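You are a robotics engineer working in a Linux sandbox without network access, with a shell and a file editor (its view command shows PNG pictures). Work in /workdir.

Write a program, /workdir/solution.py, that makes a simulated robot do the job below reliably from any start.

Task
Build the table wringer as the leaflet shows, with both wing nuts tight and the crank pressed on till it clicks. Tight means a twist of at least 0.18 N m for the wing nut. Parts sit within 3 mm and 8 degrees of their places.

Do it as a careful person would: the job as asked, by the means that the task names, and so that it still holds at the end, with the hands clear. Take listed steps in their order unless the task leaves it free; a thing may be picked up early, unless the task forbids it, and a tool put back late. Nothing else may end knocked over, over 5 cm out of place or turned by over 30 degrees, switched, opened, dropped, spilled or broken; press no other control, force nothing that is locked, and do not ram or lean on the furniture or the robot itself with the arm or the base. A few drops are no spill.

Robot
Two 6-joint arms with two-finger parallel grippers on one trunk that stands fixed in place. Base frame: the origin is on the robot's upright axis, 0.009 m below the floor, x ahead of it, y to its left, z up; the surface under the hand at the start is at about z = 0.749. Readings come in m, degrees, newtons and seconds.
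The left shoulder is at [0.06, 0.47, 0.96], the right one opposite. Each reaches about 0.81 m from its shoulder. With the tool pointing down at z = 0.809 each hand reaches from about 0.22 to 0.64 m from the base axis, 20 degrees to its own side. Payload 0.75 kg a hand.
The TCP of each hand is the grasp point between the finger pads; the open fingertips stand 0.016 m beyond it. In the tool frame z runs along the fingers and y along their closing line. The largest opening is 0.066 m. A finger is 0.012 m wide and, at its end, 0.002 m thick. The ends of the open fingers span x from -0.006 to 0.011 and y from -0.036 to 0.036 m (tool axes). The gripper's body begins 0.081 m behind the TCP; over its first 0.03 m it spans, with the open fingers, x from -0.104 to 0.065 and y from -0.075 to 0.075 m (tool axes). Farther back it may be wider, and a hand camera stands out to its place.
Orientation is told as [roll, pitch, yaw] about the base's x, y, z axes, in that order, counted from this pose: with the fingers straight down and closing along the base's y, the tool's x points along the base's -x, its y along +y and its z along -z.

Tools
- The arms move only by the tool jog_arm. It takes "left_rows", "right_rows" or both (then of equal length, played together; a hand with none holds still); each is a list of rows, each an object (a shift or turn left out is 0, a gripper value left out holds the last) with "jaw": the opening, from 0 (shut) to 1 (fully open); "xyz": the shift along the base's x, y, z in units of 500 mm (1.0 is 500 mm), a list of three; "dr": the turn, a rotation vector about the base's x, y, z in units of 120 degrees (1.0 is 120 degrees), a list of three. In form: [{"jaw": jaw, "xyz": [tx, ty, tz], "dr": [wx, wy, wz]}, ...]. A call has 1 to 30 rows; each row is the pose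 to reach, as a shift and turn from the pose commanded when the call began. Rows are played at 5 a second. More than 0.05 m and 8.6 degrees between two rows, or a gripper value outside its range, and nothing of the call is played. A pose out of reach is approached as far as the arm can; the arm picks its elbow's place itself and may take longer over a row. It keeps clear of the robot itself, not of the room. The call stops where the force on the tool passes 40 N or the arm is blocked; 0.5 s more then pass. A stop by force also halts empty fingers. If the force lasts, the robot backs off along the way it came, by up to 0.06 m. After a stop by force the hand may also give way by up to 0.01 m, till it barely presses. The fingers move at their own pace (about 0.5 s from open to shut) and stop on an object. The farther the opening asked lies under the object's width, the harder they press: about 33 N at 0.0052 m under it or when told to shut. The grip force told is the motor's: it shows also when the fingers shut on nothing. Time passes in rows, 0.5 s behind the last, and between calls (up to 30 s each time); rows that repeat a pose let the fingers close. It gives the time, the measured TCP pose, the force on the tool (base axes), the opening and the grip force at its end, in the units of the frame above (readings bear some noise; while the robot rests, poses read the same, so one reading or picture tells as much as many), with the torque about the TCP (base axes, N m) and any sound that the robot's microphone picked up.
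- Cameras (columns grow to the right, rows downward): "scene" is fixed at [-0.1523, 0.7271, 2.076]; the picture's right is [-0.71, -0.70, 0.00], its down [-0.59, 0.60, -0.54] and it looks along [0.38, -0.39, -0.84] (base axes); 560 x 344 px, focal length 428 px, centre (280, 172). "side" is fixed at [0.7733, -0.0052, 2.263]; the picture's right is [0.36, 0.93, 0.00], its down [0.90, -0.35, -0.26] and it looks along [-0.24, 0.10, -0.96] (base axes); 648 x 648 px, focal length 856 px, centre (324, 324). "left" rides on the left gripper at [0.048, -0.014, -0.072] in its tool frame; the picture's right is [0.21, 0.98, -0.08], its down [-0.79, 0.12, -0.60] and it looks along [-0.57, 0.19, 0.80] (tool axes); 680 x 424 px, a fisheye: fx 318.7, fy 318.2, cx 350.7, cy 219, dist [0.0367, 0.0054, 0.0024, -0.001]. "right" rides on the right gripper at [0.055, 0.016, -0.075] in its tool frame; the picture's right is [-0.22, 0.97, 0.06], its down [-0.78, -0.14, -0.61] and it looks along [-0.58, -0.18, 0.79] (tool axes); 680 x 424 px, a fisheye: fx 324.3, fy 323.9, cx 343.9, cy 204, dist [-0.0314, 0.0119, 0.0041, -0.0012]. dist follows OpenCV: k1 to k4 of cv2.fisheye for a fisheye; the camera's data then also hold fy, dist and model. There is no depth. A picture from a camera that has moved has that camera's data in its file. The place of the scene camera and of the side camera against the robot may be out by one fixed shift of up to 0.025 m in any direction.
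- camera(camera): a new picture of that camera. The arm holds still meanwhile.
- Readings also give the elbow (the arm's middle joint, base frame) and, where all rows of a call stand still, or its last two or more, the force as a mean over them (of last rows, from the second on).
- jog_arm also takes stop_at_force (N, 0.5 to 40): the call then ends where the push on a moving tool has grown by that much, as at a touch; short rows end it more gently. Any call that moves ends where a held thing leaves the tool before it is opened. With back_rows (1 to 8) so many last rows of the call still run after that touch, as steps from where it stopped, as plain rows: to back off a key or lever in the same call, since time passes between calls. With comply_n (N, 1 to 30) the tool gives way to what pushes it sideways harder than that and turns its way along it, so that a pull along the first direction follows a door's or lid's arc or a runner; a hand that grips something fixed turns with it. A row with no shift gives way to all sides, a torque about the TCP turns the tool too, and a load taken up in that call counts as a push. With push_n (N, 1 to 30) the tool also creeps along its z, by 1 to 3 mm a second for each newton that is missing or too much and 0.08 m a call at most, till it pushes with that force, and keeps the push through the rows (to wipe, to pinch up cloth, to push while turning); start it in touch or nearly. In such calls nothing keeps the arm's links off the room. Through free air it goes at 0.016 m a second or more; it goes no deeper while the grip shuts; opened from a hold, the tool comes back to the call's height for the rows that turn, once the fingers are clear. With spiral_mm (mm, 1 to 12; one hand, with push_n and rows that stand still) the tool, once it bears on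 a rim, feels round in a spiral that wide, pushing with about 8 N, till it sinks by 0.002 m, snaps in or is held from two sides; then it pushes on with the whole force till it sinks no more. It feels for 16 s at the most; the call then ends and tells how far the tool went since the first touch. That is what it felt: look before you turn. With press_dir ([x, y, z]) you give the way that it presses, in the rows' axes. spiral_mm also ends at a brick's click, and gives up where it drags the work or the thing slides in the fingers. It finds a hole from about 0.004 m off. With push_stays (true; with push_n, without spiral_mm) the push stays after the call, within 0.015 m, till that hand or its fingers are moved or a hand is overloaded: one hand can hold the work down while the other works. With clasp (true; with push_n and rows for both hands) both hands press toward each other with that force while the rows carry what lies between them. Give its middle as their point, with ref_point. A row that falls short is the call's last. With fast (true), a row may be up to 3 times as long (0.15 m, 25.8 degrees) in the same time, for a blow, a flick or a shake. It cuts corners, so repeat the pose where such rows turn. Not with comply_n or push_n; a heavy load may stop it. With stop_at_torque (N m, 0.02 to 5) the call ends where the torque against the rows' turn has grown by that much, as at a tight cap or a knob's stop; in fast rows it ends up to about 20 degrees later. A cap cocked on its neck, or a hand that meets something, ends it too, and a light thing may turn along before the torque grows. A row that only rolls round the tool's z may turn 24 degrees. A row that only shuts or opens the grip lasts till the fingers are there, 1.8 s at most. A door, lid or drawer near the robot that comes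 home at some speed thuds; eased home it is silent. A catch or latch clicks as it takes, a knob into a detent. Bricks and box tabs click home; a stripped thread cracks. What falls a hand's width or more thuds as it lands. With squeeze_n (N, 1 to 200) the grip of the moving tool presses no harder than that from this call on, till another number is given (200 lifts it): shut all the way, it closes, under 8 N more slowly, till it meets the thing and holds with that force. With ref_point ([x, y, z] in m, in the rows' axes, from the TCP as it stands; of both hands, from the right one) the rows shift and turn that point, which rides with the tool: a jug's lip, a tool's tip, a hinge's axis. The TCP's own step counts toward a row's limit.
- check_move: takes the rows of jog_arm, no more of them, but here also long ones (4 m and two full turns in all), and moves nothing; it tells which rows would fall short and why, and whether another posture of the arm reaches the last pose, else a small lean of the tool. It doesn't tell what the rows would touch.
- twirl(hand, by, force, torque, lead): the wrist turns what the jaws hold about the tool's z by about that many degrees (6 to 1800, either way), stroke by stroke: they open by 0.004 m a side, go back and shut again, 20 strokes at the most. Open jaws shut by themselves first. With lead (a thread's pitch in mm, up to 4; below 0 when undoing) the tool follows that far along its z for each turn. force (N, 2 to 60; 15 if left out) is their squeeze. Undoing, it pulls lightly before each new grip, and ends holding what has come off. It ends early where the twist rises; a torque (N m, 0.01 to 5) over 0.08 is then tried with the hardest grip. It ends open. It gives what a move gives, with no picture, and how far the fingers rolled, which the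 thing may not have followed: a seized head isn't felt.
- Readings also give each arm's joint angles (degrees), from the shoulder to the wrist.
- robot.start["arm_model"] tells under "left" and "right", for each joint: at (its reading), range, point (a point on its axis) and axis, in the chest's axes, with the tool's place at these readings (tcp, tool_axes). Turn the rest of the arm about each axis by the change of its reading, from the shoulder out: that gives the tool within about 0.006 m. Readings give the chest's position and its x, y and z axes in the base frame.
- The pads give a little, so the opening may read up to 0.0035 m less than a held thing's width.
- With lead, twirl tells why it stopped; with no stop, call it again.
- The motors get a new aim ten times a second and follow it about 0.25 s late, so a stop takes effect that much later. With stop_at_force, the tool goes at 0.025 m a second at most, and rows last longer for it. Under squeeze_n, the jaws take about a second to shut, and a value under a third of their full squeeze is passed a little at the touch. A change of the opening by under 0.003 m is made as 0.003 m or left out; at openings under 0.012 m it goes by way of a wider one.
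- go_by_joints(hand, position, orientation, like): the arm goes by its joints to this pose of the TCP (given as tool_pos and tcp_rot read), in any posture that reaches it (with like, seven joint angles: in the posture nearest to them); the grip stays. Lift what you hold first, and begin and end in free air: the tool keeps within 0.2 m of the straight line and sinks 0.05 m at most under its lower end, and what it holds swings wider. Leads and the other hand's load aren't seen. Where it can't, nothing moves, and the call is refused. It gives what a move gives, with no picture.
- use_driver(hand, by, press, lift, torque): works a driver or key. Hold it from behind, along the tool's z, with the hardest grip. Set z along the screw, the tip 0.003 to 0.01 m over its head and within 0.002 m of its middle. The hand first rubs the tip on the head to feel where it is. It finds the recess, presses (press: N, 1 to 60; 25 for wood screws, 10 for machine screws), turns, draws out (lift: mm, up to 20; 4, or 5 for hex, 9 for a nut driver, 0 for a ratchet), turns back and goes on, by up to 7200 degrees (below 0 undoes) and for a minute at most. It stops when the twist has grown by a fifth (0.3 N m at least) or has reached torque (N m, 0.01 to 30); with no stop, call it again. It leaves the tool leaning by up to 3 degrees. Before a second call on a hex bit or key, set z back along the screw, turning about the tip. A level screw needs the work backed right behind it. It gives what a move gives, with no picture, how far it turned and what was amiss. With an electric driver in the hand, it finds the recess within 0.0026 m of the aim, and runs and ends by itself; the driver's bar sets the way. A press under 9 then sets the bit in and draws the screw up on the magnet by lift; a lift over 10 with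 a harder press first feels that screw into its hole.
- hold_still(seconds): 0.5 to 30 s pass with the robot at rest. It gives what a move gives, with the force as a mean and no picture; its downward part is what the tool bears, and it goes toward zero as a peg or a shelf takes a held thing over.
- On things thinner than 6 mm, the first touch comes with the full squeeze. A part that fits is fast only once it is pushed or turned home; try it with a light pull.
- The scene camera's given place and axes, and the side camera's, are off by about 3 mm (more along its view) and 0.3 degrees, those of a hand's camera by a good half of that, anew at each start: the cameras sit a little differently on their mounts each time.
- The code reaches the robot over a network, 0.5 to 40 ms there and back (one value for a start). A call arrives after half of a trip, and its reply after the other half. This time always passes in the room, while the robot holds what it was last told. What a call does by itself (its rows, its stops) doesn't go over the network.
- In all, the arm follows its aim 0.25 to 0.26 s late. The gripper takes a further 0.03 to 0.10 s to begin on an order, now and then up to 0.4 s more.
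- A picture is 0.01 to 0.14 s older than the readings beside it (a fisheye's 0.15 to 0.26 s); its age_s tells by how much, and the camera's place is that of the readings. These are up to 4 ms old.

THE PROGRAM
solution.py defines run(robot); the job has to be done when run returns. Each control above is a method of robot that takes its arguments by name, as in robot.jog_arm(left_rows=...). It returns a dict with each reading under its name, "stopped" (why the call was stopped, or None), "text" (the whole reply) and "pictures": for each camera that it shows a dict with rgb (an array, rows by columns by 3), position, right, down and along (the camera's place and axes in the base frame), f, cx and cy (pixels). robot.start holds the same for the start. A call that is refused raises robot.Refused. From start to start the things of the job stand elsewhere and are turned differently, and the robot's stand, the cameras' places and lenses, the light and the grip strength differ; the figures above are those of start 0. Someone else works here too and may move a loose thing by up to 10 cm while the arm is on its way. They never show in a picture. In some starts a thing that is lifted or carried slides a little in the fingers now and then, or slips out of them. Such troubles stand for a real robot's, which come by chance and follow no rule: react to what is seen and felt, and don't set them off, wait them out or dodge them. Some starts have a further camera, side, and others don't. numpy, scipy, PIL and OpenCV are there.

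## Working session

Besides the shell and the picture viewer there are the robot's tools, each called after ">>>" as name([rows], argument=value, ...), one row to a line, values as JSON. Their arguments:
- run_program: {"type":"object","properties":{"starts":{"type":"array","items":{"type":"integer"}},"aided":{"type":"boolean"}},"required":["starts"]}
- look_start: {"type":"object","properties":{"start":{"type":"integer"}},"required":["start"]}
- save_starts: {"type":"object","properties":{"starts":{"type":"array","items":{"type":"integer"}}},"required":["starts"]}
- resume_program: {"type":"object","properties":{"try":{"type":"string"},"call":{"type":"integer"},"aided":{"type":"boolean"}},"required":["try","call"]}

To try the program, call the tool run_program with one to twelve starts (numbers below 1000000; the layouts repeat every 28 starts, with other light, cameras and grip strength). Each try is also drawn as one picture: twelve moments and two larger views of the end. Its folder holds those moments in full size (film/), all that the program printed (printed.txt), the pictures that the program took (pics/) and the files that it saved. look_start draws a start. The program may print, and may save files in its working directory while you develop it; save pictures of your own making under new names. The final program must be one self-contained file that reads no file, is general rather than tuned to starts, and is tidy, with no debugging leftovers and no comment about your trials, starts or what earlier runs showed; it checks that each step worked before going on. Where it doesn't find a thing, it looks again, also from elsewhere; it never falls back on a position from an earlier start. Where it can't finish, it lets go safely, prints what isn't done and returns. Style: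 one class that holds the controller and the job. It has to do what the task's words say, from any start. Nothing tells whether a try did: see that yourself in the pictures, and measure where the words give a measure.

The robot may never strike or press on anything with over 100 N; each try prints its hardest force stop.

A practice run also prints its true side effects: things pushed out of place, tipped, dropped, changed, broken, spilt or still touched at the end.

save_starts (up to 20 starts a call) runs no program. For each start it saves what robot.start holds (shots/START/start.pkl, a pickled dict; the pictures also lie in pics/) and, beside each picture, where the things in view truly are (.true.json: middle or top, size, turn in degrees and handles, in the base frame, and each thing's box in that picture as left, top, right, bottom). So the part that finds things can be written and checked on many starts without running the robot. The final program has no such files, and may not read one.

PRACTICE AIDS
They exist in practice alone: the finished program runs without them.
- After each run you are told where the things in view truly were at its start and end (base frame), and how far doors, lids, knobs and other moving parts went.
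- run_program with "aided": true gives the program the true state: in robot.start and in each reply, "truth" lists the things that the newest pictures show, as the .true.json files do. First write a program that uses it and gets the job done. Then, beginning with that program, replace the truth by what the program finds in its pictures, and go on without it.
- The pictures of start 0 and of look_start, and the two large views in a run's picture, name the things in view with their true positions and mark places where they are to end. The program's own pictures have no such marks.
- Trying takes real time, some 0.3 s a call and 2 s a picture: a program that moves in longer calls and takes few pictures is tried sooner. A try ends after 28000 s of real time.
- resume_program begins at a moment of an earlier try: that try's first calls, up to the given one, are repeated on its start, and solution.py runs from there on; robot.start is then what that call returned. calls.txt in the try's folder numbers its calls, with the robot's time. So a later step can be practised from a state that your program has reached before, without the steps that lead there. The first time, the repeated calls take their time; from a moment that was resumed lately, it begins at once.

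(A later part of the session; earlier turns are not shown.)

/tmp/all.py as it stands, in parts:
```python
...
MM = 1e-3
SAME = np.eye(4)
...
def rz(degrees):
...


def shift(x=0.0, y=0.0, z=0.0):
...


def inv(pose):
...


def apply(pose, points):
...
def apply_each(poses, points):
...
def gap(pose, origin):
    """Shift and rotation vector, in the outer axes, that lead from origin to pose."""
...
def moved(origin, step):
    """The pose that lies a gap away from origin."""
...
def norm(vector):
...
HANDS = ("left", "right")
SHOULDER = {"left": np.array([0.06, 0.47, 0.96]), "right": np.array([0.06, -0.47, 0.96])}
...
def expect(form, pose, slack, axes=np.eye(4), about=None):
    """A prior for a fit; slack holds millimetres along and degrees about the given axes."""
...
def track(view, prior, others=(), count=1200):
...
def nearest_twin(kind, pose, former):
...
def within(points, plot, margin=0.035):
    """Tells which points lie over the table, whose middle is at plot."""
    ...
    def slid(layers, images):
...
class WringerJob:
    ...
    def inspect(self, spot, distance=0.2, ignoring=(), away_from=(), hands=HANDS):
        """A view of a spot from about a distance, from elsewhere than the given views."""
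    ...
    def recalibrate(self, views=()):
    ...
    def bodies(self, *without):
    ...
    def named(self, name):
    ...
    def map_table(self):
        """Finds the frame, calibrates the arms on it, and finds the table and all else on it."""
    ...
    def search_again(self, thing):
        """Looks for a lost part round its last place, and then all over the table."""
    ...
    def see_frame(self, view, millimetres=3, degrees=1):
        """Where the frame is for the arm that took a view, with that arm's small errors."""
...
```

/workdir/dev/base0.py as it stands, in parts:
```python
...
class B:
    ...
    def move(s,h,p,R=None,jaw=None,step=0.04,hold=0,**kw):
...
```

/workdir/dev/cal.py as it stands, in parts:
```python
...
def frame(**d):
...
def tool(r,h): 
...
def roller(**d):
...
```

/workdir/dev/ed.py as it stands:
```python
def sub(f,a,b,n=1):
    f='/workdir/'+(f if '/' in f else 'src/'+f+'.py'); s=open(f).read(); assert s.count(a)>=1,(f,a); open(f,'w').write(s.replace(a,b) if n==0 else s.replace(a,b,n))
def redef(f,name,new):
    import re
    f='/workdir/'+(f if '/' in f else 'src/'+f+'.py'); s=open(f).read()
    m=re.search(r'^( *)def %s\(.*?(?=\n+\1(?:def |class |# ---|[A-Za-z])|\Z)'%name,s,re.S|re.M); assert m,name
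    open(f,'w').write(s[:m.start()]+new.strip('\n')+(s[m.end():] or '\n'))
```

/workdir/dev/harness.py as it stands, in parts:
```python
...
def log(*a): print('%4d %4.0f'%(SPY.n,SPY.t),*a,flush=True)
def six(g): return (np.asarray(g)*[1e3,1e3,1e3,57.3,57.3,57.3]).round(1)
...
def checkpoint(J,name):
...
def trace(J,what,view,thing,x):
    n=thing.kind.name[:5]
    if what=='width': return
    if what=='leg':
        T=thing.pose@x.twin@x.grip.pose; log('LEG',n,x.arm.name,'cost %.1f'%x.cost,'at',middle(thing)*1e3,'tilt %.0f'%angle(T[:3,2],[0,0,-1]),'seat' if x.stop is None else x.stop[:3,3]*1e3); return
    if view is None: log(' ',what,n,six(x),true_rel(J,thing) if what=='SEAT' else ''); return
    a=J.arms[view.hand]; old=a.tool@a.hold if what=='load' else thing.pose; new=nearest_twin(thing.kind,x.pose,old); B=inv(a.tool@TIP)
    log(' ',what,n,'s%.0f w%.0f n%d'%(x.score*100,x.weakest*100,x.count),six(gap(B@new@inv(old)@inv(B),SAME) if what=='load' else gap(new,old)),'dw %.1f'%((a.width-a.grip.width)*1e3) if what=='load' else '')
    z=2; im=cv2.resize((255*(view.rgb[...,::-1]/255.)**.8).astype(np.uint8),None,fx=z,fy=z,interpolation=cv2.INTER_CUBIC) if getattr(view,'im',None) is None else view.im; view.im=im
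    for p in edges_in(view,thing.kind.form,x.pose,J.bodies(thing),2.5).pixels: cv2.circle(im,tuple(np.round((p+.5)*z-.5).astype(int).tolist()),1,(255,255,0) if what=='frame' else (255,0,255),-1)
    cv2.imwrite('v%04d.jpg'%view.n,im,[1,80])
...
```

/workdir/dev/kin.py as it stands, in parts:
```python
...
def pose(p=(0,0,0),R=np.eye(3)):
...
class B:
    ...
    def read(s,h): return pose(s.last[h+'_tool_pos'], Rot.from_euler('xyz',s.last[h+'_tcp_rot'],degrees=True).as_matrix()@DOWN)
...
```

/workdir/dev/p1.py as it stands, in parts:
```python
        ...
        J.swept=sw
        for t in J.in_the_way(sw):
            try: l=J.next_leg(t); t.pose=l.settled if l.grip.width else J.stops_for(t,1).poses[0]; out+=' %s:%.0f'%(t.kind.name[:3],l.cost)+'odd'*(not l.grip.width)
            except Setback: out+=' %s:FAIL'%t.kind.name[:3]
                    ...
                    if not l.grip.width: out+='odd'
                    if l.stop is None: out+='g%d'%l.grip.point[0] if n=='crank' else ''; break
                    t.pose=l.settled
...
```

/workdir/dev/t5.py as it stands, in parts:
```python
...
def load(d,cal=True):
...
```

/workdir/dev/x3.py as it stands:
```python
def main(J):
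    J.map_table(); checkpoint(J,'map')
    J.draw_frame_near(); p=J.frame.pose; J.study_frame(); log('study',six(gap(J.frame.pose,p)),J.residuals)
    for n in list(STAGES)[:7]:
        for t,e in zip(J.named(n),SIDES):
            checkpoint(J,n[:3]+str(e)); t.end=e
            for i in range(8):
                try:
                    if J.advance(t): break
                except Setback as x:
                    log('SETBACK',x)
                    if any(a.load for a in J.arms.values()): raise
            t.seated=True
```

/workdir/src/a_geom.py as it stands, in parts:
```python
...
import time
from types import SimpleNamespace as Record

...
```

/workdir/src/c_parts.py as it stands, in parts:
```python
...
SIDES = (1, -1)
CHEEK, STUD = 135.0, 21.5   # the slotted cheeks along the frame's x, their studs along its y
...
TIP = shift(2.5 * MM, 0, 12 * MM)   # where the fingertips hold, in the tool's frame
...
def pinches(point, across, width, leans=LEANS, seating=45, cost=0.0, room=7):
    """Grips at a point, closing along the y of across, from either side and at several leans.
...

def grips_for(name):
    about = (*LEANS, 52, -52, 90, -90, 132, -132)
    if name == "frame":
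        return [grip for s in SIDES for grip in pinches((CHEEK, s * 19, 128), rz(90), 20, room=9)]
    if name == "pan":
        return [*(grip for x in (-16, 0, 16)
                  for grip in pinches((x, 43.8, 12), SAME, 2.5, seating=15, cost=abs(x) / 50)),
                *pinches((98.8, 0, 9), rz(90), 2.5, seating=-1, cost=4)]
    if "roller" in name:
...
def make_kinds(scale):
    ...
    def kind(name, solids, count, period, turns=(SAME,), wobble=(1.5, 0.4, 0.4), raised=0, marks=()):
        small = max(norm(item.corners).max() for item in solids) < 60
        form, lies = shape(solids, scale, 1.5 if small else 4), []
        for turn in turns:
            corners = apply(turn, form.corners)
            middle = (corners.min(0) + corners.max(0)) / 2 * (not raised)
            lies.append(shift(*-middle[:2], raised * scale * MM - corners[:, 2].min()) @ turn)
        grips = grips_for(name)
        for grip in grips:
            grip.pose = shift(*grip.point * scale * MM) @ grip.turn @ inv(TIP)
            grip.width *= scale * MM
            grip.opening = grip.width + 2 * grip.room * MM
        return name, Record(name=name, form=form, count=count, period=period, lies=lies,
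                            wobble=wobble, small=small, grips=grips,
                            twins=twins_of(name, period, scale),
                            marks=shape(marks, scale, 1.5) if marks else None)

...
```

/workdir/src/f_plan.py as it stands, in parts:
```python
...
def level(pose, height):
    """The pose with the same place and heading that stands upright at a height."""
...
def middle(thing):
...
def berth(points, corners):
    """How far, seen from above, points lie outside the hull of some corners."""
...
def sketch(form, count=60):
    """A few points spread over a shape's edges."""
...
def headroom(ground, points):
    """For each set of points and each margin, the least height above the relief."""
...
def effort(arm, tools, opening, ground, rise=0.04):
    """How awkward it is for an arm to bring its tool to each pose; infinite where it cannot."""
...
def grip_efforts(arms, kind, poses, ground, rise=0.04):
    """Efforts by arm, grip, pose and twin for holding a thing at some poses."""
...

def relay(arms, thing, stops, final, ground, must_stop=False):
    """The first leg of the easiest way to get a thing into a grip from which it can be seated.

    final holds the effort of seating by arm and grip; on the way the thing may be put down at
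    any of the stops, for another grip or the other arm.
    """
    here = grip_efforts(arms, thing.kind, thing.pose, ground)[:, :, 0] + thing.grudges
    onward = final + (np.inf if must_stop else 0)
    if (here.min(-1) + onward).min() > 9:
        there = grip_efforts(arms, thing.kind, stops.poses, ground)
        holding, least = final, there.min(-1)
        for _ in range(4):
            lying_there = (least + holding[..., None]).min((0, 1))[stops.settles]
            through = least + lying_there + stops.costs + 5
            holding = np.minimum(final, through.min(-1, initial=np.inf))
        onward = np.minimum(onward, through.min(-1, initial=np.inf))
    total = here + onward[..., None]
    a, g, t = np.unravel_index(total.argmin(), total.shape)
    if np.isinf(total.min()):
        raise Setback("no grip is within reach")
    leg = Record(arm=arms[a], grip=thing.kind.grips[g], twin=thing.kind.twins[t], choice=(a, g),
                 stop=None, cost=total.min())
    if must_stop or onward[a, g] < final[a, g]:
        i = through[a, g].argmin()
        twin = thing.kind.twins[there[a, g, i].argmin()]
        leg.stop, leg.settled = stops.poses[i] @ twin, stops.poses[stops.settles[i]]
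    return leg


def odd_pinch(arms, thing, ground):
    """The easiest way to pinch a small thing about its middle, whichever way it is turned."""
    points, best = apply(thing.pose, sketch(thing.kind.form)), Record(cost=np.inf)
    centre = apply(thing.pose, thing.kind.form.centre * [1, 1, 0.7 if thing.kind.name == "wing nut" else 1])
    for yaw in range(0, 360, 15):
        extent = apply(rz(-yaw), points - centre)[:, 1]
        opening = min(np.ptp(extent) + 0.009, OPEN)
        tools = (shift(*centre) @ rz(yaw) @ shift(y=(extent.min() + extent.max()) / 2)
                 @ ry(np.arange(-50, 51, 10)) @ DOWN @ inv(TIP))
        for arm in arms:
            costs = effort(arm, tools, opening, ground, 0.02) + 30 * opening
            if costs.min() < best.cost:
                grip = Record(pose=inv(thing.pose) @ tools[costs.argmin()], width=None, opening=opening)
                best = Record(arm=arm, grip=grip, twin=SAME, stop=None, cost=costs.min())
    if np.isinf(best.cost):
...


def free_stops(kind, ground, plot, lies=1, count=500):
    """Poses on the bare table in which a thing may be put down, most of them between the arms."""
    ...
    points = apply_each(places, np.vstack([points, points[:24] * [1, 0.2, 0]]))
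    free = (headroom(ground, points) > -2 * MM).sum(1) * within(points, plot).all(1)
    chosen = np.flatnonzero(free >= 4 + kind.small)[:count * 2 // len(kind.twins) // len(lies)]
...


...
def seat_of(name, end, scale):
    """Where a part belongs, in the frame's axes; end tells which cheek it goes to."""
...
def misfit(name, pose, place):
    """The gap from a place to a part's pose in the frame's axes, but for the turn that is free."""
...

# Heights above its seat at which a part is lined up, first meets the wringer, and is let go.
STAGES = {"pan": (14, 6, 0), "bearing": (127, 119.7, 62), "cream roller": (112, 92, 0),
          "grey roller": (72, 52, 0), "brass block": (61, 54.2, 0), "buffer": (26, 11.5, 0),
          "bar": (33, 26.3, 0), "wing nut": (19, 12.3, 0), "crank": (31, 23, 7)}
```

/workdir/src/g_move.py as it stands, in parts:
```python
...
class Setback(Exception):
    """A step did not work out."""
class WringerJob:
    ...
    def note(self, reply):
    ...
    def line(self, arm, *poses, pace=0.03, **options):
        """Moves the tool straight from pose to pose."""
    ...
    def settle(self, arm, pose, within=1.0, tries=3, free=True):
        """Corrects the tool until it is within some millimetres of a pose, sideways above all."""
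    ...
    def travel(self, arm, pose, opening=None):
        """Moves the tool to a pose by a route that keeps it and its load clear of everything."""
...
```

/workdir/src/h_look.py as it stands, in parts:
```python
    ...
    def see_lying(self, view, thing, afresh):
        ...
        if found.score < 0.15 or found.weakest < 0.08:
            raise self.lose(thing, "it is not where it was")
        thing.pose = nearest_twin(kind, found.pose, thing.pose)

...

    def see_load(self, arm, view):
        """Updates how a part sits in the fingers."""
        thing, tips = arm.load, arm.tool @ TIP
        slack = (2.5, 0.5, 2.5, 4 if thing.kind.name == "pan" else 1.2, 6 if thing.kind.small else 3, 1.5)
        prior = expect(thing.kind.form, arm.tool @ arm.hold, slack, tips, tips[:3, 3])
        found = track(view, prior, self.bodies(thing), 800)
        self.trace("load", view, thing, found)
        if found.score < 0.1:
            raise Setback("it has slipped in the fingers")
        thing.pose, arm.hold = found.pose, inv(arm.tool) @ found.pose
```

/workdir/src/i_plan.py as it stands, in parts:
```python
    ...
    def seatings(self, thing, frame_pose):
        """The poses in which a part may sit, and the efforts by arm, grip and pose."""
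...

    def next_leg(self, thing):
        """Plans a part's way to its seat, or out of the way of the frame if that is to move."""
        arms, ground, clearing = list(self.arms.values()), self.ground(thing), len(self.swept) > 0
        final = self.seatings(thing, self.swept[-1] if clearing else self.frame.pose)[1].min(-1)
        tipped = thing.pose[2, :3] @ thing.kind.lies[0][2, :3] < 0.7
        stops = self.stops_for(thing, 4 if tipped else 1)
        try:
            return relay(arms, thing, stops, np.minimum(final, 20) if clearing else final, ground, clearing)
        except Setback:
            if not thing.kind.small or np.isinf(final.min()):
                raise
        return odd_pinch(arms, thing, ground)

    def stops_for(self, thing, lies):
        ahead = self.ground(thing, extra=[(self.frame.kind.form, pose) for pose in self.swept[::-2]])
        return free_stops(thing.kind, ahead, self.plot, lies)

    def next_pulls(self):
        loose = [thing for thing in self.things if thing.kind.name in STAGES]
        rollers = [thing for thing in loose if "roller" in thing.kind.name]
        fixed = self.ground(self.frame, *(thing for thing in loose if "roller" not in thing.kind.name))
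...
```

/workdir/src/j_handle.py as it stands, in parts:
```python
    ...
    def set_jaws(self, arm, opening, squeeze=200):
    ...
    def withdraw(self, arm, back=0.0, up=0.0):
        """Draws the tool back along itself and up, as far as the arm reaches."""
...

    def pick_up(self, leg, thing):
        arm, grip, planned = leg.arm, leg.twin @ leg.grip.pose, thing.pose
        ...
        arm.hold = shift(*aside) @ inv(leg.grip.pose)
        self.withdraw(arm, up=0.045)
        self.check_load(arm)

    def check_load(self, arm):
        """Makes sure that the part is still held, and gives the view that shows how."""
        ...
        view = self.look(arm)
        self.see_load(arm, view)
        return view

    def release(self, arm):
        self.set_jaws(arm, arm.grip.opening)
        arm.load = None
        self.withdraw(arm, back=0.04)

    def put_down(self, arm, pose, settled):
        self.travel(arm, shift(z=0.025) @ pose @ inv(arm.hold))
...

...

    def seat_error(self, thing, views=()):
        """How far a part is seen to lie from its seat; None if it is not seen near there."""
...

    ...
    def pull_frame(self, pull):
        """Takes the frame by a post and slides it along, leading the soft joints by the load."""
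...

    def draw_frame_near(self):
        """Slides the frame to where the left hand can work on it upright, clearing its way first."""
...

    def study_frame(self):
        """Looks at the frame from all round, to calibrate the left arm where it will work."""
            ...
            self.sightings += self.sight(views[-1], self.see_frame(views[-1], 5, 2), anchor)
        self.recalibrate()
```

View /workdir/dev/a.png

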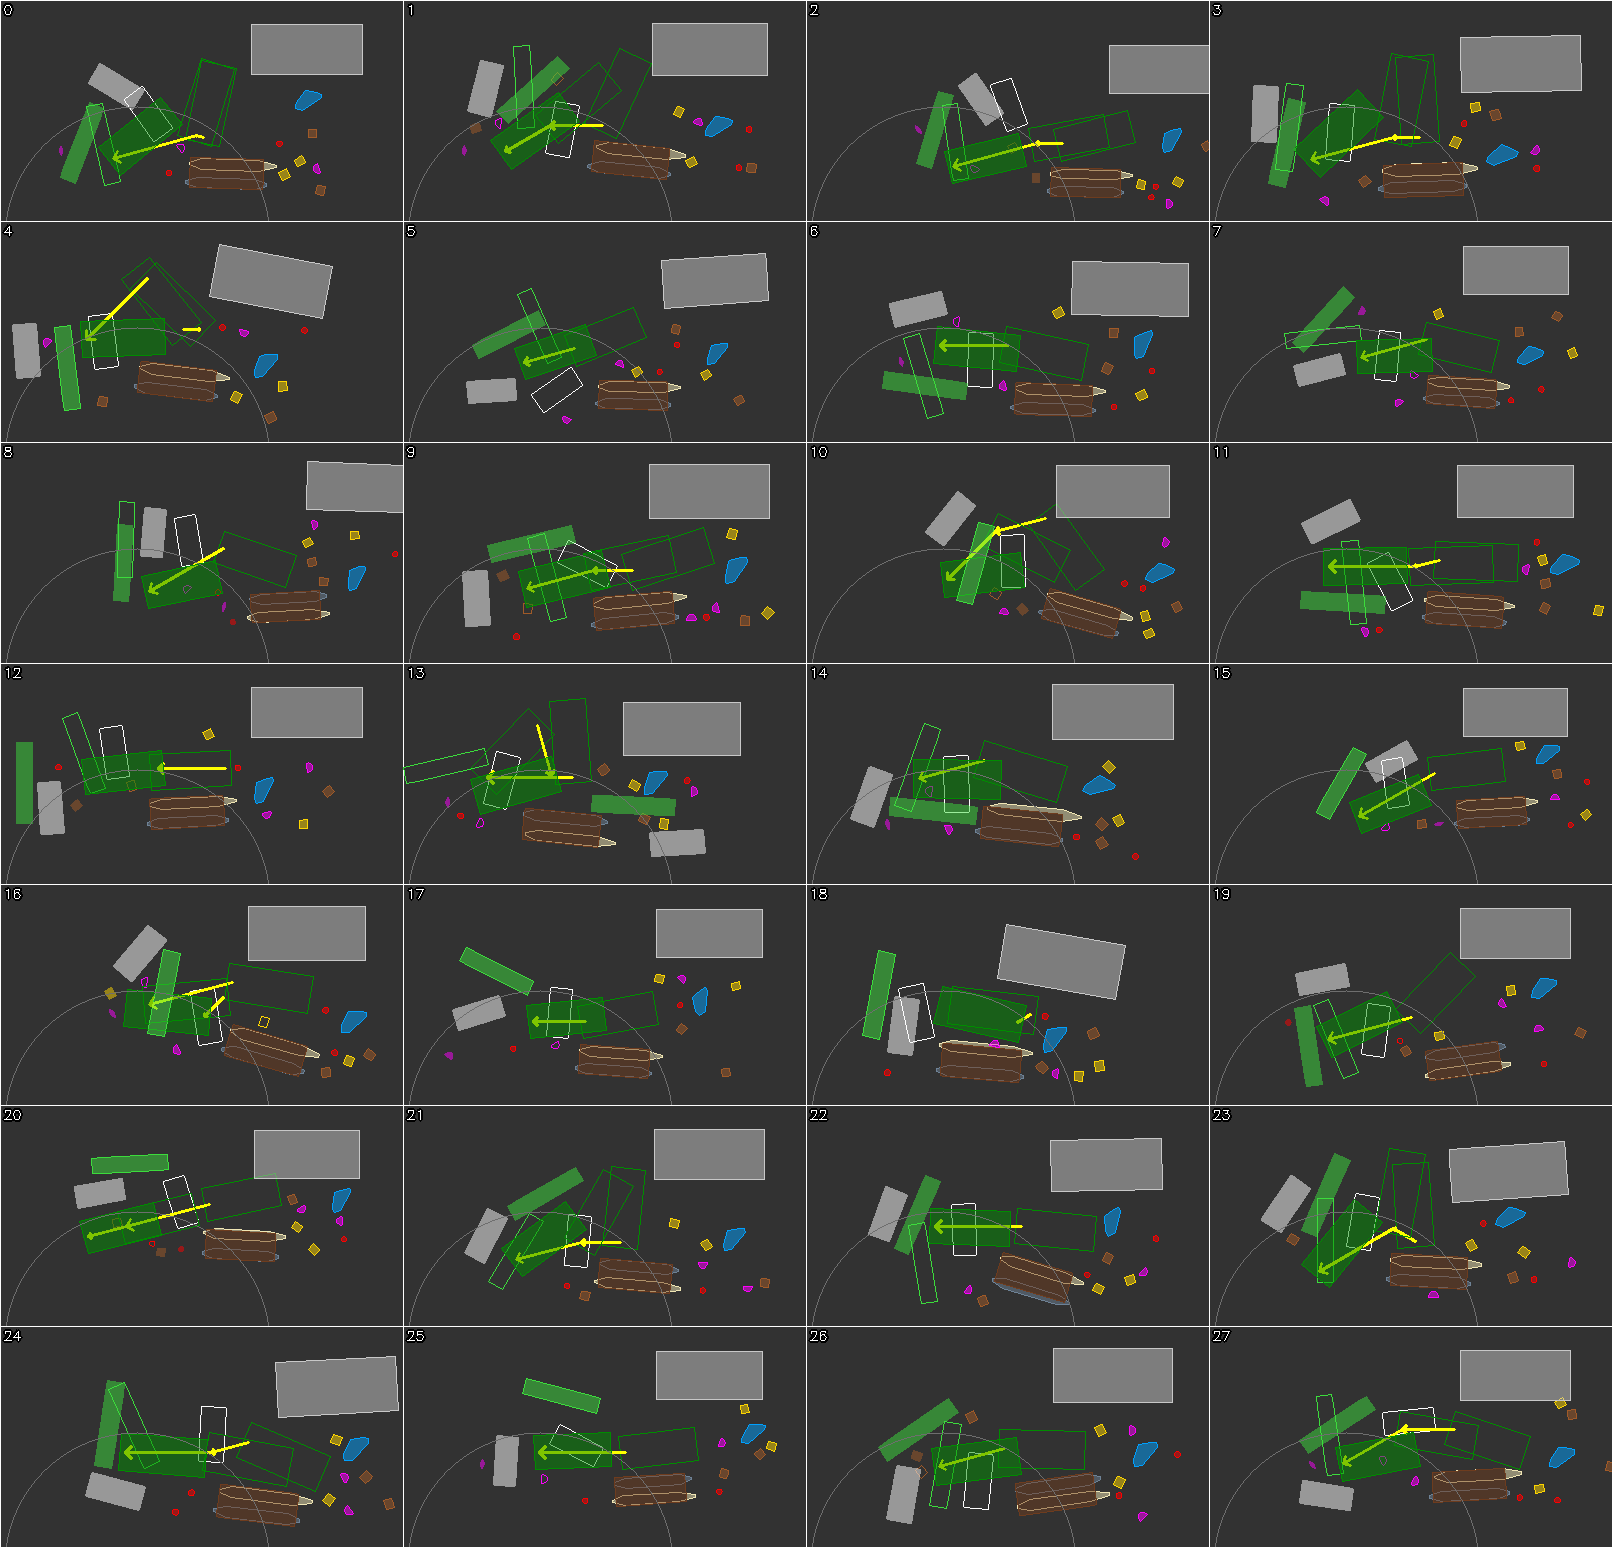

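```bash
cd /workdir/dev; python - <<'E'
from ed import *
sub('f_plan','''def free_stops(''','''def bar_slide(arms, bar, ground, plot):
    """A way to slide the bar by a corner of its head to where it can be lifted by its middle."""
    scale, centre, legs = bar.kind.form.high[0] / 155, middle(bar), []
    steps = [np.append(rz(way)[:3, 0] * length, [0, 0, turn]) for way in range(0, 360, 30)
             for length in (0.05, 0.1, 0.15) for turn in (0, 0.5, -0.5)]
    paths = np.array([[moved(bar.pose, t * step) for t in (0.2, 0.4, 0.6, 0.8, 1)] for step in steps])
    points = apply_each(paths, sketch(bar.kind.form) * [1, 1, 0])
    stops = paths[(headroom(ground, points)[..., 1] > -0.005).all(1) & within(points, plot, 0).all((1, 2)), -1]
    onward = np.minimum(grip_efforts(arms, bar.kind, stops, ground).min((0, 1, 3)), 100 * stops[:, 0, 3])
    lugs = [grip for x in SIDES for y in SIDES for grip in pinches((x * CHEEK, y * 26, 7.5), rz(90), 40)]
    for arm, grip in ((arm, grip) for grip in sized(lugs, scale / MM) for arm in arms):
        costs = effort(arm, np.vstack([[bar.pose], stops]) @ grip.pose, grip.opening, ground, 0.01)
        legs += [Record(arm=arm, grip=grip, twin=SAME, stop=stop, lifts=False, cost=cost)
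                 for stop, cost in zip(stops, costs[0] + costs[1:] + onward) if np.isfinite(cost)]
    if not legs:
        raise Setback("no hand can get at it")
    return min(legs, key=lambda leg: leg.cost + 5 * norm(leg.stop[:3, 3] - centre))


def free_stops(''')
sub('f_plan','within(points, plot).all(1)','within(points, plot, 0.04 * kind.small).all(1)')
sub('f_plan','''                 stop=None, cost=total.min())''','''                 stop=None, lifts=True, cost=total.min())''')
sub('f_plan','twin=SAME, stop=None, cost','twin=SAME, stop=None, lifts=True, cost')
sub('f_plan','''    centre = apply(thing.pose, thing.kind.form.centre * [1, 1, 0.7 if thing.kind.name == "wing nut" else 1])
''','''    boss = {"wing nut": (0, 0, 0.007), "crank": (0, 0, 0.013)}.get(thing.kind.name)
    centre = apply(thing.pose, boss or thing.kind.form.centre)
    points = points[norm(points - centre) < 0.036]
''')
sub('f_plan','def relay(arms, thing, stops, final, ground, must_stop=False):','def relay(arms, thing, stops, final, ground, later, must_stop):')
sub('f_plan','there = grip_efforts(arms, thing.kind, stops.poses, ground)','there = grip_efforts(arms, thing.kind, stops.poses, later)')
sub('c_parts','''        grips = grips_for(name)
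        for grip in grips:
            grip.pose = shift(*grip.point * scale * MM) @ grip.turn @ inv(TIP)
            grip.width *= scale * MM
            grip.opening = grip.width + 2 * grip.room * MM
''','')
sub('c_parts','grips=grips,','grips=sized(grips_for(name), scale),')
sub('c_parts','def grips_for(','''def sized(grips, scale):
    """Grips as tool poses in the part's axes, in metres."""
    return [Record(pose=shift(*grip.point * scale * MM) @ grip.turn @ inv(TIP), seats=grip.seats,
                   width=grip.width * scale * MM, cost=grip.cost,
                   opening=(grip.width * scale + 2 * grip.room) * MM) for grip in grips]


def grips_for(''')
sub('dev/p1.py',"'g%d'%l.grip.point[0]","'g%d'%l.grip.cost"); sub('dev/p1.py',"l.settled","getattr(l,'settled',l.stop)",0); sub('dev/p1.py',"J.in_the_way(sw)","J.in_the_way()")
redef('i_plan','next_leg','''
    def next_leg(self, thing):
        """Plans a part's way to its seat, or out of the way of the frame if that is to move."""
        arms, ground, clearing = list(self.arms.values()), self.ground(thing), len(self.swept) > 0
        goal = self.swept[-1] if clearing else self.frame.pose
        final = self.seatings(thing, goal)[1].min(-1)
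        if np.isinf(final.min()) and not clearing:
            raise Setback("no hand can reach its seat")
        tipped = thing.pose[2, :3] @ thing.kind.lies[0][2, :3] < 0.7
        try:
            return relay(arms, thing, self.stops_for(thing, 4 if tipped else 1),
                         np.minimum(final, 20) if clearing else final, ground,
                         self.ground(thing, extra=[(self.frame.kind.form, goal)]), clearing)
        except Setback:
            if thing.kind.name == "bar":
                return bar_slide(arms, thing, ground, self.plot)
            if thing.kind.small or thing.kind.name == "crank":
                return odd_pinch(arms, thing, ground)
            raise
''')
redef('i_plan','in_the_way','''
    def in_the_way(self):
        """The loose parts that the frame would meet or shut in, in the order to move them."""
        outer = self.frame.kind.form.corners[:8]
        rims, found = apply_each(np.array([self.frame.pose, *self.swept]), outer), []
        for thing in self.things:
            if thing.pose is None or thing.kind.name not in STAGES or "roller" in thing.kind.name:
                continue
            points = apply(thing.pose, sketch(thing.kind.form))
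            gaps = [berth(points, rim).min() for rim in rims]
            if min(gaps) < min(0.015, gaps[0] - 0.003) or gaps[-1] < min(0.03, gaps[0] - 0.003):
                found.append(thing)
            elif gaps[-1] < min(0.07, gaps[0]) or not thing.kind.small:
                later = self.ground(thing, self.frame, extra=[(self.frame.kind.form, self.swept[-1])])
                if grip_efforts(self.arms.values(), thing.kind, thing.pose, later).min() > 7:
                    found.append(thing)
        return sorted(found, key=lambda thing: (not thing.kind.small, -thing.kind.form.radius))
''')
redef('h_look','see_load','''
    def see_load(self, arm, view):
        """Updates how a part sits in the fingers, where it may have slid."""
        thing, tips = arm.load, arm.tool @ TIP
        slack = np.array([2.5, 0.5, 2.5, 4 if thing.kind.name in ("pan", "crank") else 1.2,
                          6 if thing.kind.small else 3, 1.5])
        finds = [track(view, expect(thing.kind.form, arm.tool @ shift(x) @ arm.hold, slack * more, tips, tips[:3, 3]),
                       self.bodies(thing), 800)
                 for x, more in ((0, 1), *((x, (1.3, 1, 2, 1, 1.5, 1)) for x in (-0.009, 0, 0.009)))]
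        found = max(finds, key=lambda found: (found.score + found.weakest) * (1 + 0.25 * (found is finds[0])))
        self.trace("load", view, thing, found)
        if found.score < 0.13:
            raise Setback("it has slipped in the fingers")
        thing.pose, arm.hold = found.pose, inv(arm.tool) @ found.pose
''')
s=open('../src/j_handle.py').read()
s=s[:s.index('    def draw_frame_near')]+s[s.index('    def study_frame'):]; open('../src/j_handle.py','w').write(s)
sub('j_handle','''        self.withdraw(arm, up=0.045)
        self.check_load(arm)
''','')
sub('j_handle','def pick_up(self, leg, thing):','def grasp(self, leg, thing):')
sub('j_handle','''        self.set_jaws(arm, arm.grip.opening)
        arm.load = None
''','''        self.set_jaws(arm, max(arm.grip.opening, arm.width + 0.008))
        arm.load = None
''')
redef('j_handle','put_down','''
    def put_down(self, arm, pose, settled, checked=True):
        self.travel(arm, shift(z=0.025) @ pose @ inv(arm.hold))
        if checked:
            self.check_load(arm)
        self.settle(arm, shift(z=0.012) @ pose @ inv(arm.hold), 2, 1)
        self.line(arm, shift(z=-0.001) @ pose @ inv(arm.hold), pace=0.008, free=False)
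        self.trace("down", None, arm.load, gap(arm.tool @ arm.hold, pose))
        arm.load.pose, arm.load.grudges = settled, 0
        self.release(arm)

    def set_aside(self, arm):
        """Puts the load down at a handy place, however it is held."""
        thing = arm.load
        stops, ground = self.stops_for(thing, 4), self.ground(thing)
        poses = stops.poses[:, None] @ thing.kind.twins
        places = poses[..., :2, 3]
        costs = (effort(arm, shift(z=0.003) @ poses @ inv(arm.hold), arm.width + 0.01, ground) + stops.costs[:, None]
                 + 5 * norm(places - arm.tool[:2, 3]) + 30 * np.maximum(norm(places - SHOULDER[arm.name][:2]) - 0.48, 0)
                 + 4 * (1 - poses[..., 2, :3] @ (arm.tool @ arm.hold)[2, :3]))
        if np.isinf(costs.min(initial=np.inf)):
            raise Setback("there is no room to put it down")
        i, j = np.unravel_index(costs.argmin(), costs.shape)
        self.put_down(arm, poses[i, j], stops.poses[stops.settles[i]], False)

    def recover(self):
        """Frees the working hand after a setback: a part that is still held is put down."""
        for _ in range(3):
            arm = self.busy
            try:
                if arm and arm.load and arm.width < 1.2 * MM:
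                    arm.load.pose = arm.tool @ arm.hold
                    self.lose(arm.load)
                    arm.load = None
                if arm and arm.load:
                    self.set_aside(arm)
                elif arm:
                    self.set_jaws(arm, arm.width + 0.008)
                    self.withdraw(arm, back=0.04)
                return
            except (Setback, self.robot.Refused):
                self.note(self.robot.hold_still(seconds=1))
''')
redef('h_look','lose','''
    def lose(self, thing):
        thing.last_seen, thing.pose = np.append(middle(thing)[:2], self.table), None
        thing.grudges = 0
''')
sub('h_look','''            raise self.lose(thing, "it is not where it was")''','''            self.lose(thing)
            raise Setback("it is not where it was")''')
redef('j_handle','seat_error','''
    def seat_error(self, thing):
        """How far a part is seen to lie from its seat, in the frame's axes."""
        kind, views, errors = thing.kind, [], []
        seat, lies = seat_of(kind.name, thing.end, self.scale), inv(self.frame.pose) @ thing.pose
        ends = 0 if kind.small or kind.name == "crank" else 0.1
        for end in 2 * SIDES:
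            spot = apply(thing.pose, [end * ends, 0, kind.form.centre[2]])
            views.append(self.inspect(spot, 0.14 if kind.small else 0.17, [thing], views, ["left"]))
            base = self.see_frame(views[-1])
            prior = expect(kind.form, base @ lies, (2.5, 1.5, 2.5, 1.5, 1.5, 1.5), base)
            found = track(views[-1], prior, self.bodies(thing), 600)
            self.trace("seated", views[-1], thing, found)
            if found.score > 0.2 and found.count > 30:
                lies = inv(base) @ nearest_twin(kind, found.pose, base @ seat)
                errors.append(misfit(kind.name, lies, seat))
                self.trace("SEAT", None, thing, errors[-1])
                if len(errors) > 1 or not ends and sits(errors[0]):
                    thing.pose = self.frame.pose @ lies
                    return np.mean(errors, 0)
        self.lose(thing)
        raise Setback("it is not seen at its seat")

    def slide_roller(self, roller, by):
        """Lifts a roller a little and moves it along its axis."""
        seats, efforts = self.seatings(roller, self.frame.pose)
        a, g, t = np.unravel_index(efforts.argmin(), efforts.shape)
        leg = Record(arm=self.arms[HANDS[a]], grip=roller.kind.grips[g], twin=roller.kind.twins[t])
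        self.grasp(leg, roller)
        arm, start = leg.arm, leg.arm.tool
        along = shift(*self.frame.pose[:3, 0] * by)
        self.line(arm, shift(z=0.008) @ start, shift(z=0.008) @ along @ start, pace=0.006)
        self.settle(arm, shift(z=0.004) @ along @ start, 1, 3)
        self.line(arm, shift(z=-0.002) @ along @ start, pace=0.006, free=False)
        roller.pose = along @ roller.pose
        self.release(arm)
''')
redef('j_handle','advance','''
    def advance(self, thing):
        """Carries a part over one leg of its way; tells whether that brought it to its seat."""
        if thing.pose is None:
            self.search_again(thing)
        leg = self.next_leg(thing)
        self.trace("leg", None, thing, leg)
        arm = leg.arm
        thing.grudges = thing.grudges + np.array([[[1.5 * (arm is other and leg.grip is grip)] for grip in thing.kind.grips]
                                                  for other in self.arms.values()])
        self.grasp(leg, thing)
        if not leg.lifts:
            self.line(arm, leg.stop @ inv(arm.hold), pace=0.012, free=False)
            thing.pose = level(arm.tool @ arm.hold, self.table)
            return self.release(arm)
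        self.withdraw(arm, up=0.045)
        if leg.grip.width is None:
            return self.set_aside(arm)
        self.check_load(arm)
        if leg.stop is not None:
            return self.put_down(arm, leg.stop, leg.settled)
        seats, efforts = self.seatings(thing, self.frame.pose)
        fit_in = {"wing nut": self.start_nut, "crank": self.slip_crank_on}.get(thing.kind.name, self.insert)
        fit_in(arm, seats[efforts[leg.choice].argmin()])
        return True
''')
sub('f_plan','''# Heights above its seat''','''def sits(error):
    return norm(error[:3]) < 2.6 * MM and norm(error[3:]) < np.radians(6)


# Heights above its seat''')
open('../src/k_fasten.py','w').write('''
    # ------------------------------------------------------------ nuts and crank

    def start_nut(self, arm, seat):
        raise KeyError

    def slip_crank_on(self, arm, seat):
        raise KeyError
''')
open('../src/l_job.py','w').write('''
    # ------------------------------------------------------------ the job

    def persist(self, step, *args, tries=12):
        """Repeats a step until it tells that it is done, getting over setbacks on the way."""
        why = "it takes too many attempts"
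        for _ in range(tries):
            try:
                if step(*args):
                    return
            except (Setback, self.robot.Refused) as setback:
                why = str(setback)
                self.trace("setback", None, None, why)
                self.recover()
        raise Setback(why)

    def clear_away(self, thing):
        self.advance(thing)
        return not any(thing is other for other in self.in_the_way())

    def draw_frame_near(self):
        """Slides the frame towards where the left hand can work on it upright, clearing its way."""
        pulls = self.next_pulls()[1]
        self.swept = [self.frame.pose, *(pose for pull in pulls for pose in pull.poses)]
        for thing in self.in_the_way():
            with suppress(Setback):
                self.persist(self.clear_away, thing, tries=4)
        self.swept = []
        if pulls:
            self.pull_frame(pulls[0])
            self.trace("pulled", None, self.frame, gap(self.frame.pose, pulls[0].poses[-1]))
        return not pulls

    def fit_part(self, thing):
        """Takes a part one step on; tells whether it is then seen to sit in its place."""
        if not self.advance(thing):
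            return False
        error = self.seat_error(thing)
        for _ in range(4):
            if "roller" in thing.kind.name and abs(error[0]) > 1.3 * MM and error[2] < 3 * MM:
                self.slide_roller(thing, -error[0])
                error = self.seat_error(thing)
        thing.seated = sits(error)
        return thing.seated
''')
sub('j_handle','''        self.recalibrate()
''','''        self.recalibrate()
        return True
''')
sub('a_geom','from types','from contextlib import suppress\nfrom types')
sub('dev/harness.py',"    n=thing.kind.name[:5]","    if what=='setback': log('SETBACK',x); return\n    n=thing.kind.name[:5]")
sub('dev/harness.py',"'seat' if x.stop is None","'odd' if not x.grip.width else 'seat' if x.stop is None")
open('x3.py','w').write('''def main(J):
    J.map_table(); checkpoint(J,'map'); log('missing',[t.kind.name for t in J.things if t.pose is None])
    J.persist(J.draw_frame_near); p=J.frame.pose; J.persist(J.study_frame); log('study',six(gap(J.frame.pose,p)),J.residuals)
    for n in list(STAGES)[:7]:
        for t,e in zip(J.named(n),SIDES):
            checkpoint(J,n[:3]+str(e)); t.end=e
            J.persist(J.fit_part,t)
''')
open('lg','w').write('''#!/bin/bash
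# dev/lg RUN [extra regex] : short log
for d in /workdir/runs/$1*; do echo "== $d"; grep -E "LEG|SETBACK|STOP|TEXT|SEAT|pulled|missing|Error|Setback|line [0-9]+, in|checkpoint end${2:+|$2}" $d/out.txt | sed 's/  */ /g' | cut -c1-150; done
''')
E
chmod +x lg; cd ..; dev/mk dev/harness.py dev/x3.py; dev/par p1.py 10 16 20 25 12 13
```

```text
10 tow 17 x2 3s bea:6 bar:5 pan:FAIL | pan18LL bea9RL bea0L cre1L gre0L bra6RL bra10RL buf6RL buf6RL bar0L win16LLL win13RL cra9RLg1 21s
20 tow 18 x2 2s bea:5 buf:6 bar:5 pan:11 | pan3L bea0L bea17RLL cre0L gre0L bra7RL bra7RL buf0L buf6RL bar2L win9RL win15RRL cra11RLg1 22s
12 tow 9 x1 2s bea:7 bar:6 pan:25 | pan11LL bea1L bea7RL cre0L gre0L bra7RL bra4Lodd buf7LL buf2L bar0L win15RRL win14RRL cra9LLg1 19s
16 tow 15 x2 3s bra:7 win:11 bar:21 pan:FAIL | pan25LL bea9RL bea10RL cre1L gre0L bra0L bra6RL buf6RL buf6RL bar7L win1L win16LRL cra5Rg1 20s
25 tow 11 x1 2s win:8 bar:2 pan:6 | pan1L bea10RL bea10RL cre0L gre0L bra6RL bra7RL buf6RL buf0L bar1L win14RLL win0L cra9Rg1 19s
13 tow 15 x2 2s win:9 bar:11 pan:6 | pan0L bea1L bea1L cre0L gre0L bra1L bra1L buf6RL buf1L bar0L win0L win13RLL cra9LLg0 19s
```

>>> run_program(starts=[28,33,35,48], aided=true)

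```text
start 28: the program ran to its end; ended at 840 s after 631 calls; force stops 0; side effects: none; picture: runs/019_start28/film.png
truly, at the start (base frame, m): green wringer frame middle [0.581, 0.189, 0.851], turned 168.0 degrees; white drip pan middle [0.541, 0.429, 0.758], turned 36.0 degrees; wooden bearing block middle [0.248, -0.233, 0.759], turned 80.0 degrees; wooden bearing block middle [0.466, -0.202, 0.759], turned 179.0 degrees; brass pressure block middle [0.308, -0.094, 0.772], turned -63.0 degrees; brass pressure block middle [0.36, -0.154, 0.772], turned 34.0 degrees; red rubber buffer middle [0.314, 0.35, 0.758], turned 101.0 degrees; red rubber buffer middle [0.427, -0.075, 0.758], turned 125.0 degrees; cream drive roller middle [0.346, 0.115, 0.775], turned -11.0 degrees; grey top roller middle [0.275, 0.13, 0.775], turned 178.0 degrees; green top bar middle [0.425, 0.601, 0.756], turned 13.0 degrees; wing nut middle [0.33, -0.216, 0.756], turned -71.0 degrees; wing nut middle [0.413, 0.302, 0.756], turned 124.0 degrees; green wringer crank middle [0.591, -0.187, 0.762], turned -12.0 degrees; wooden roller rest middle [0.312, 0.128, 0.763], turned -92.0 degrees
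truly, at the end (base frame, m): green wringer frame middle [0.435, 0.44, 0.851], turned 120.0 degrees; white drip pan middle [0.445, 0.451, 0.772], turned -63.0 degrees; wooden bearing block middle [0.248, -0.233, 0.759], turned 80.0 degrees; wooden bearing block middle [0.466, -0.202, 0.759], turned 179.0 degrees; brass pressure block middle [0.308, -0.094, 0.772], turned -63.0 degrees; brass pressure block middle [0.36, -0.154, 0.772], turned 34.0 degrees; red rubber buffer middle [0.314, 0.35, 0.758], turned 101.0 degrees; red rubber buffer middle [0.427, -0.075, 0.758], turned 125.0 degrees; cream drive roller middle [0.346, 0.115, 0.775], turned -11.0 degrees; grey top roller middle [0.275, 0.13, 0.775], turned 178.0 degrees; green top bar middle [0.387, 0.751, 0.756], turned 171.0 degrees; wing nut middle [0.33, -0.216, 0.756], turned -71.0 degrees; wing nut middle [0.331, 0.392, 0.756], turned 157.0 degrees; green wringer crank middle [0.591, -0.187, 0.762], turned -12.0 degrees; wringer leaflet middle [0.789, -0.196, 0.884], turned -90.0 degrees; wooden roller rest middle [0.312, 0.128, 0.763], turned -92.0 degrees

start 33: the program ran to its end; ended at 259 s after 172 calls; force stops 0; side effects: none; picture: runs/019_start33/film.png
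truly, at the start (base frame, m): green wringer frame middle [0.535, 0.222, 0.844], turned -68.0 degrees; white drip pan middle [0.33, 0.407, 0.756], turned -55.0 degrees; wooden bearing block middle [0.564, -0.049, 0.757], turned -104.0 degrees; wooden bearing block middle [0.29, -0.293, 0.757], turned 32.0 degrees; brass pressure block middle [0.389, -0.166, 0.769], turned 34.0 degrees; brass pressure block middle [0.4, 0.099, 0.769], turned -149.0 degrees; red rubber buffer middle [0.4, 0.013, 0.757], turned 76.0 degrees; red rubber buffer middle [0.504, -0.054, 0.757], turned 81.0 degrees; cream drive roller middle [0.342, 0.102, 0.772], turned -1.0 degrees; grey top roller middle [0.275, 0.115, 0.772], turned 179.0 degrees; green top bar middle [0.576, 0.475, 0.754], turned -157.0 degrees; wing nut middle [0.214, 0.372, 0.754], turned -25.0 degrees; wing nut middle [0.432, 0.166, 0.754], turned 162.0 degrees; green wringer crank middle [0.469, -0.209, 0.76], turned 6.0 degrees; wooden roller rest middle [0.31, 0.114, 0.761], turned -91.0 degrees; wringer leaflet middle [0.75, -0.201, 0.889], turned -86.0 degrees
truly, at the end (base frame, m): green wringer frame middle [0.462, 0.416, 0.844], turned -78.0 degrees; white drip pan middle [0.463, 0.416, 0.763], turned -78.0 degrees; wooden bearing block middle [0.564, -0.049, 0.757], turned -104.0 degrees; wooden bearing block middle [0.29, -0.293, 0.757], turned 32.0 degrees; brass pressure block middle [0.389, -0.166, 0.769], turned 34.0 degrees; brass pressure block middle [0.464, 0.056, 0.769], turned -155.0 degrees; red rubber buffer middle [0.4, 0.013, 0.757], turned 76.0 degrees; red rubber buffer middle [0.504, -0.054, 0.757], turned 81.0 degrees; cream drive roller middle [0.342, 0.102, 0.772], turned -1.0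 degrees; grey top roller middle [0.275, 0.115, 0.772], turned 179.0 degrees; green top bar middle [0.412, 0.737, 0.754], turned -167.0 degrees; wing nut middle [0.214, 0.372, 0.754], turned -25.0 degrees; wing nut middle [0.432, 0.166, 0.754], turned 162.0 degrees; green wringer crank middle [0.469, -0.209, 0.76], turned 6.0 degrees

start 35: the program ran to its end; ended at 276 s after 181 calls; force stops 0; side effects: none; picture: runs/019_start35/film.png
truly, at the start (base frame, m): green wringer frame middle [0.493, 0.04, 0.829], turned 76.0 degrees; white drip pan middle [0.461, 0.312, 0.741], turned -5.0 degrees; wooden bearing block middle [0.554, -0.193, 0.742], turned -88.0 degrees; wooden bearing block middle [0.613, -0.34, 0.742], turned 148.0 degrees; brass pressure block middle [0.623, 0.118, 0.754], turned 114.0 degrees; brass pressure block middle [0.471, -0.398, 0.754], turned 109.0 degrees; red rubber buffer middle [0.29, -0.162, 0.742], turned -115.0 degrees; red rubber buffer middle [0.332, -0.279, 0.742], turned -126.0 degrees; cream drive roller middle [0.354, 0.014, 0.757], turned -4.0 degrees; grey top roller middle [0.288, 0.03, 0.757], turned 176.0 degrees; green top bar middle [0.535, 0.562, 0.739], turned 96.0 degrees; wing nut middle [0.283, 0.271, 0.739], turned -143.0 degrees; wing nut middle [0.387, 0.212, 0.739], turned -38.0 degrees; green wringer crank middle [0.458, -0.238, 0.745], turned -18.0 degrees; wooden roller rest middle [0.323, 0.028, 0.746], turned -94.0 degrees
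truly, at the end (base frame, m): green wringer frame middle [0.455, 0.285, 0.829], turned 86.0 degrees; white drip pan middle [0.456, 0.284, 0.749], turned -94.0 degrees; wooden bearing block middle [0.554, -0.193, 0.742], turned -88.0 degrees; wooden bearing block middle [0.613, -0.34, 0.742], turned 148.0 degrees; brass pressure block middle [0.623, 0.118, 0.754], turned 114.0 degrees; brass pressure block middle [0.471, -0.398, 0.754], turned 109.0 degrees; red rubber buffer middle [0.29, -0.162, 0.742], turned -115.0 degrees; red rubber buffer middle [0.332, -0.279, 0.742], turned -126.0 degrees; cream drive roller middle [0.353, 0.015, 0.757], turned -4.0 degrees; grey top roller middle [0.286, 0.03, 0.757], turned 176.0 degrees; green top bar middle [0.472, 0.631, 0.739], turned 106.0 degrees; wing nut middle [0.283, 0.271, 0.739], turned -143.0 degrees; wing nut middle [0.327, 0.346, 0.739], turned 116.0 degrees; green wringer crank middle [0.458, -0.238, 0.745], turned -18.0 degrees

start 48: the program ran to its end; ended at 1051 s after 760 calls; force stops 1, the hardest at 40 N; side effects: none; picture: runs/019_start48/film.png
truly, at the start (base frame, m): green wringer frame middle [0.625, 0.071, 0.834], turned -78.0 degrees; white drip pan middle [0.607, 0.304, 0.745], turned -162.0 degrees; wooden bearing block middle [0.528, 0.549, 0.746], turned -169.0 degrees; wooden bearing block middle [0.617, -0.125, 0.746], turned 109.0 degrees; brass pressure block middle [0.424, -0.209, 0.758], turned 139.0 degrees; brass pressure block middle [0.51, -0.143, 0.758], turned -35.0 degrees; red rubber buffer middle [0.447, 0.414, 0.746], turned -173.0 degrees; red rubber buffer middle [0.463, -0.323, 0.746], turned 8.0 degrees; cream drive roller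 middle [0.481, 0.07, 0.761], turned -7.0 degrees; grey top roller middle [0.403, 0.076, 0.761], turned 177.0 degrees; green top bar middle [0.753, 0.5, 0.743], turned -87.0 degrees; wing nut middle [0.534, -0.306, 0.744], turned -90.0 degrees; wing nut middle [0.577, -0.162, 0.744], turned 31.0 degrees; green wringer crank middle [0.614, -0.315, 0.749], turned 16.0 degrees; wooden roller rest middle [0.438, 0.075, 0.75], turned -93.0 degrees
truly, at the end (base frame, m): green wringer frame middle [0.518, 0.484, 0.834], turned -68.0 degrees; white drip pan middle [0.519, 0.484, 0.753], turned -68.0 degrees; wooden bearing block middle [0.566, 0.366, 0.802], turned 112.0 degrees; wooden bearing block middle [0.47, 0.601, 0.802], turned -68.0 degrees; brass pressure block middle [0.566, 0.368, 0.874], turned 112.0 degrees; brass pressure block middle [0.47, 0.601, 0.874], turned -68.0 degrees; red rubber buffer middle [0.566, 0.368, 0.895], turned 123.0 degrees; red rubber buffer middle [0.471, 0.601, 0.895], turned 172.0 degrees; cream drive roller middle [0.522, 0.473, 0.813], turned -158.0 degrees; grey top roller middle [0.519, 0.483, 0.851], turned -158.0 degrees; green top bar middle [0.518, 0.485, 0.912], turned -68.0 degrees; wing nut middle [0.534, -0.306, 0.744], turned -90.0 degrees; wing nut middle [0.577, -0.162, 0.744], turned 31.0 degrees; green wringer crank middle [0.614, -0.315, 0.749], turned 16.0 degrees
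```

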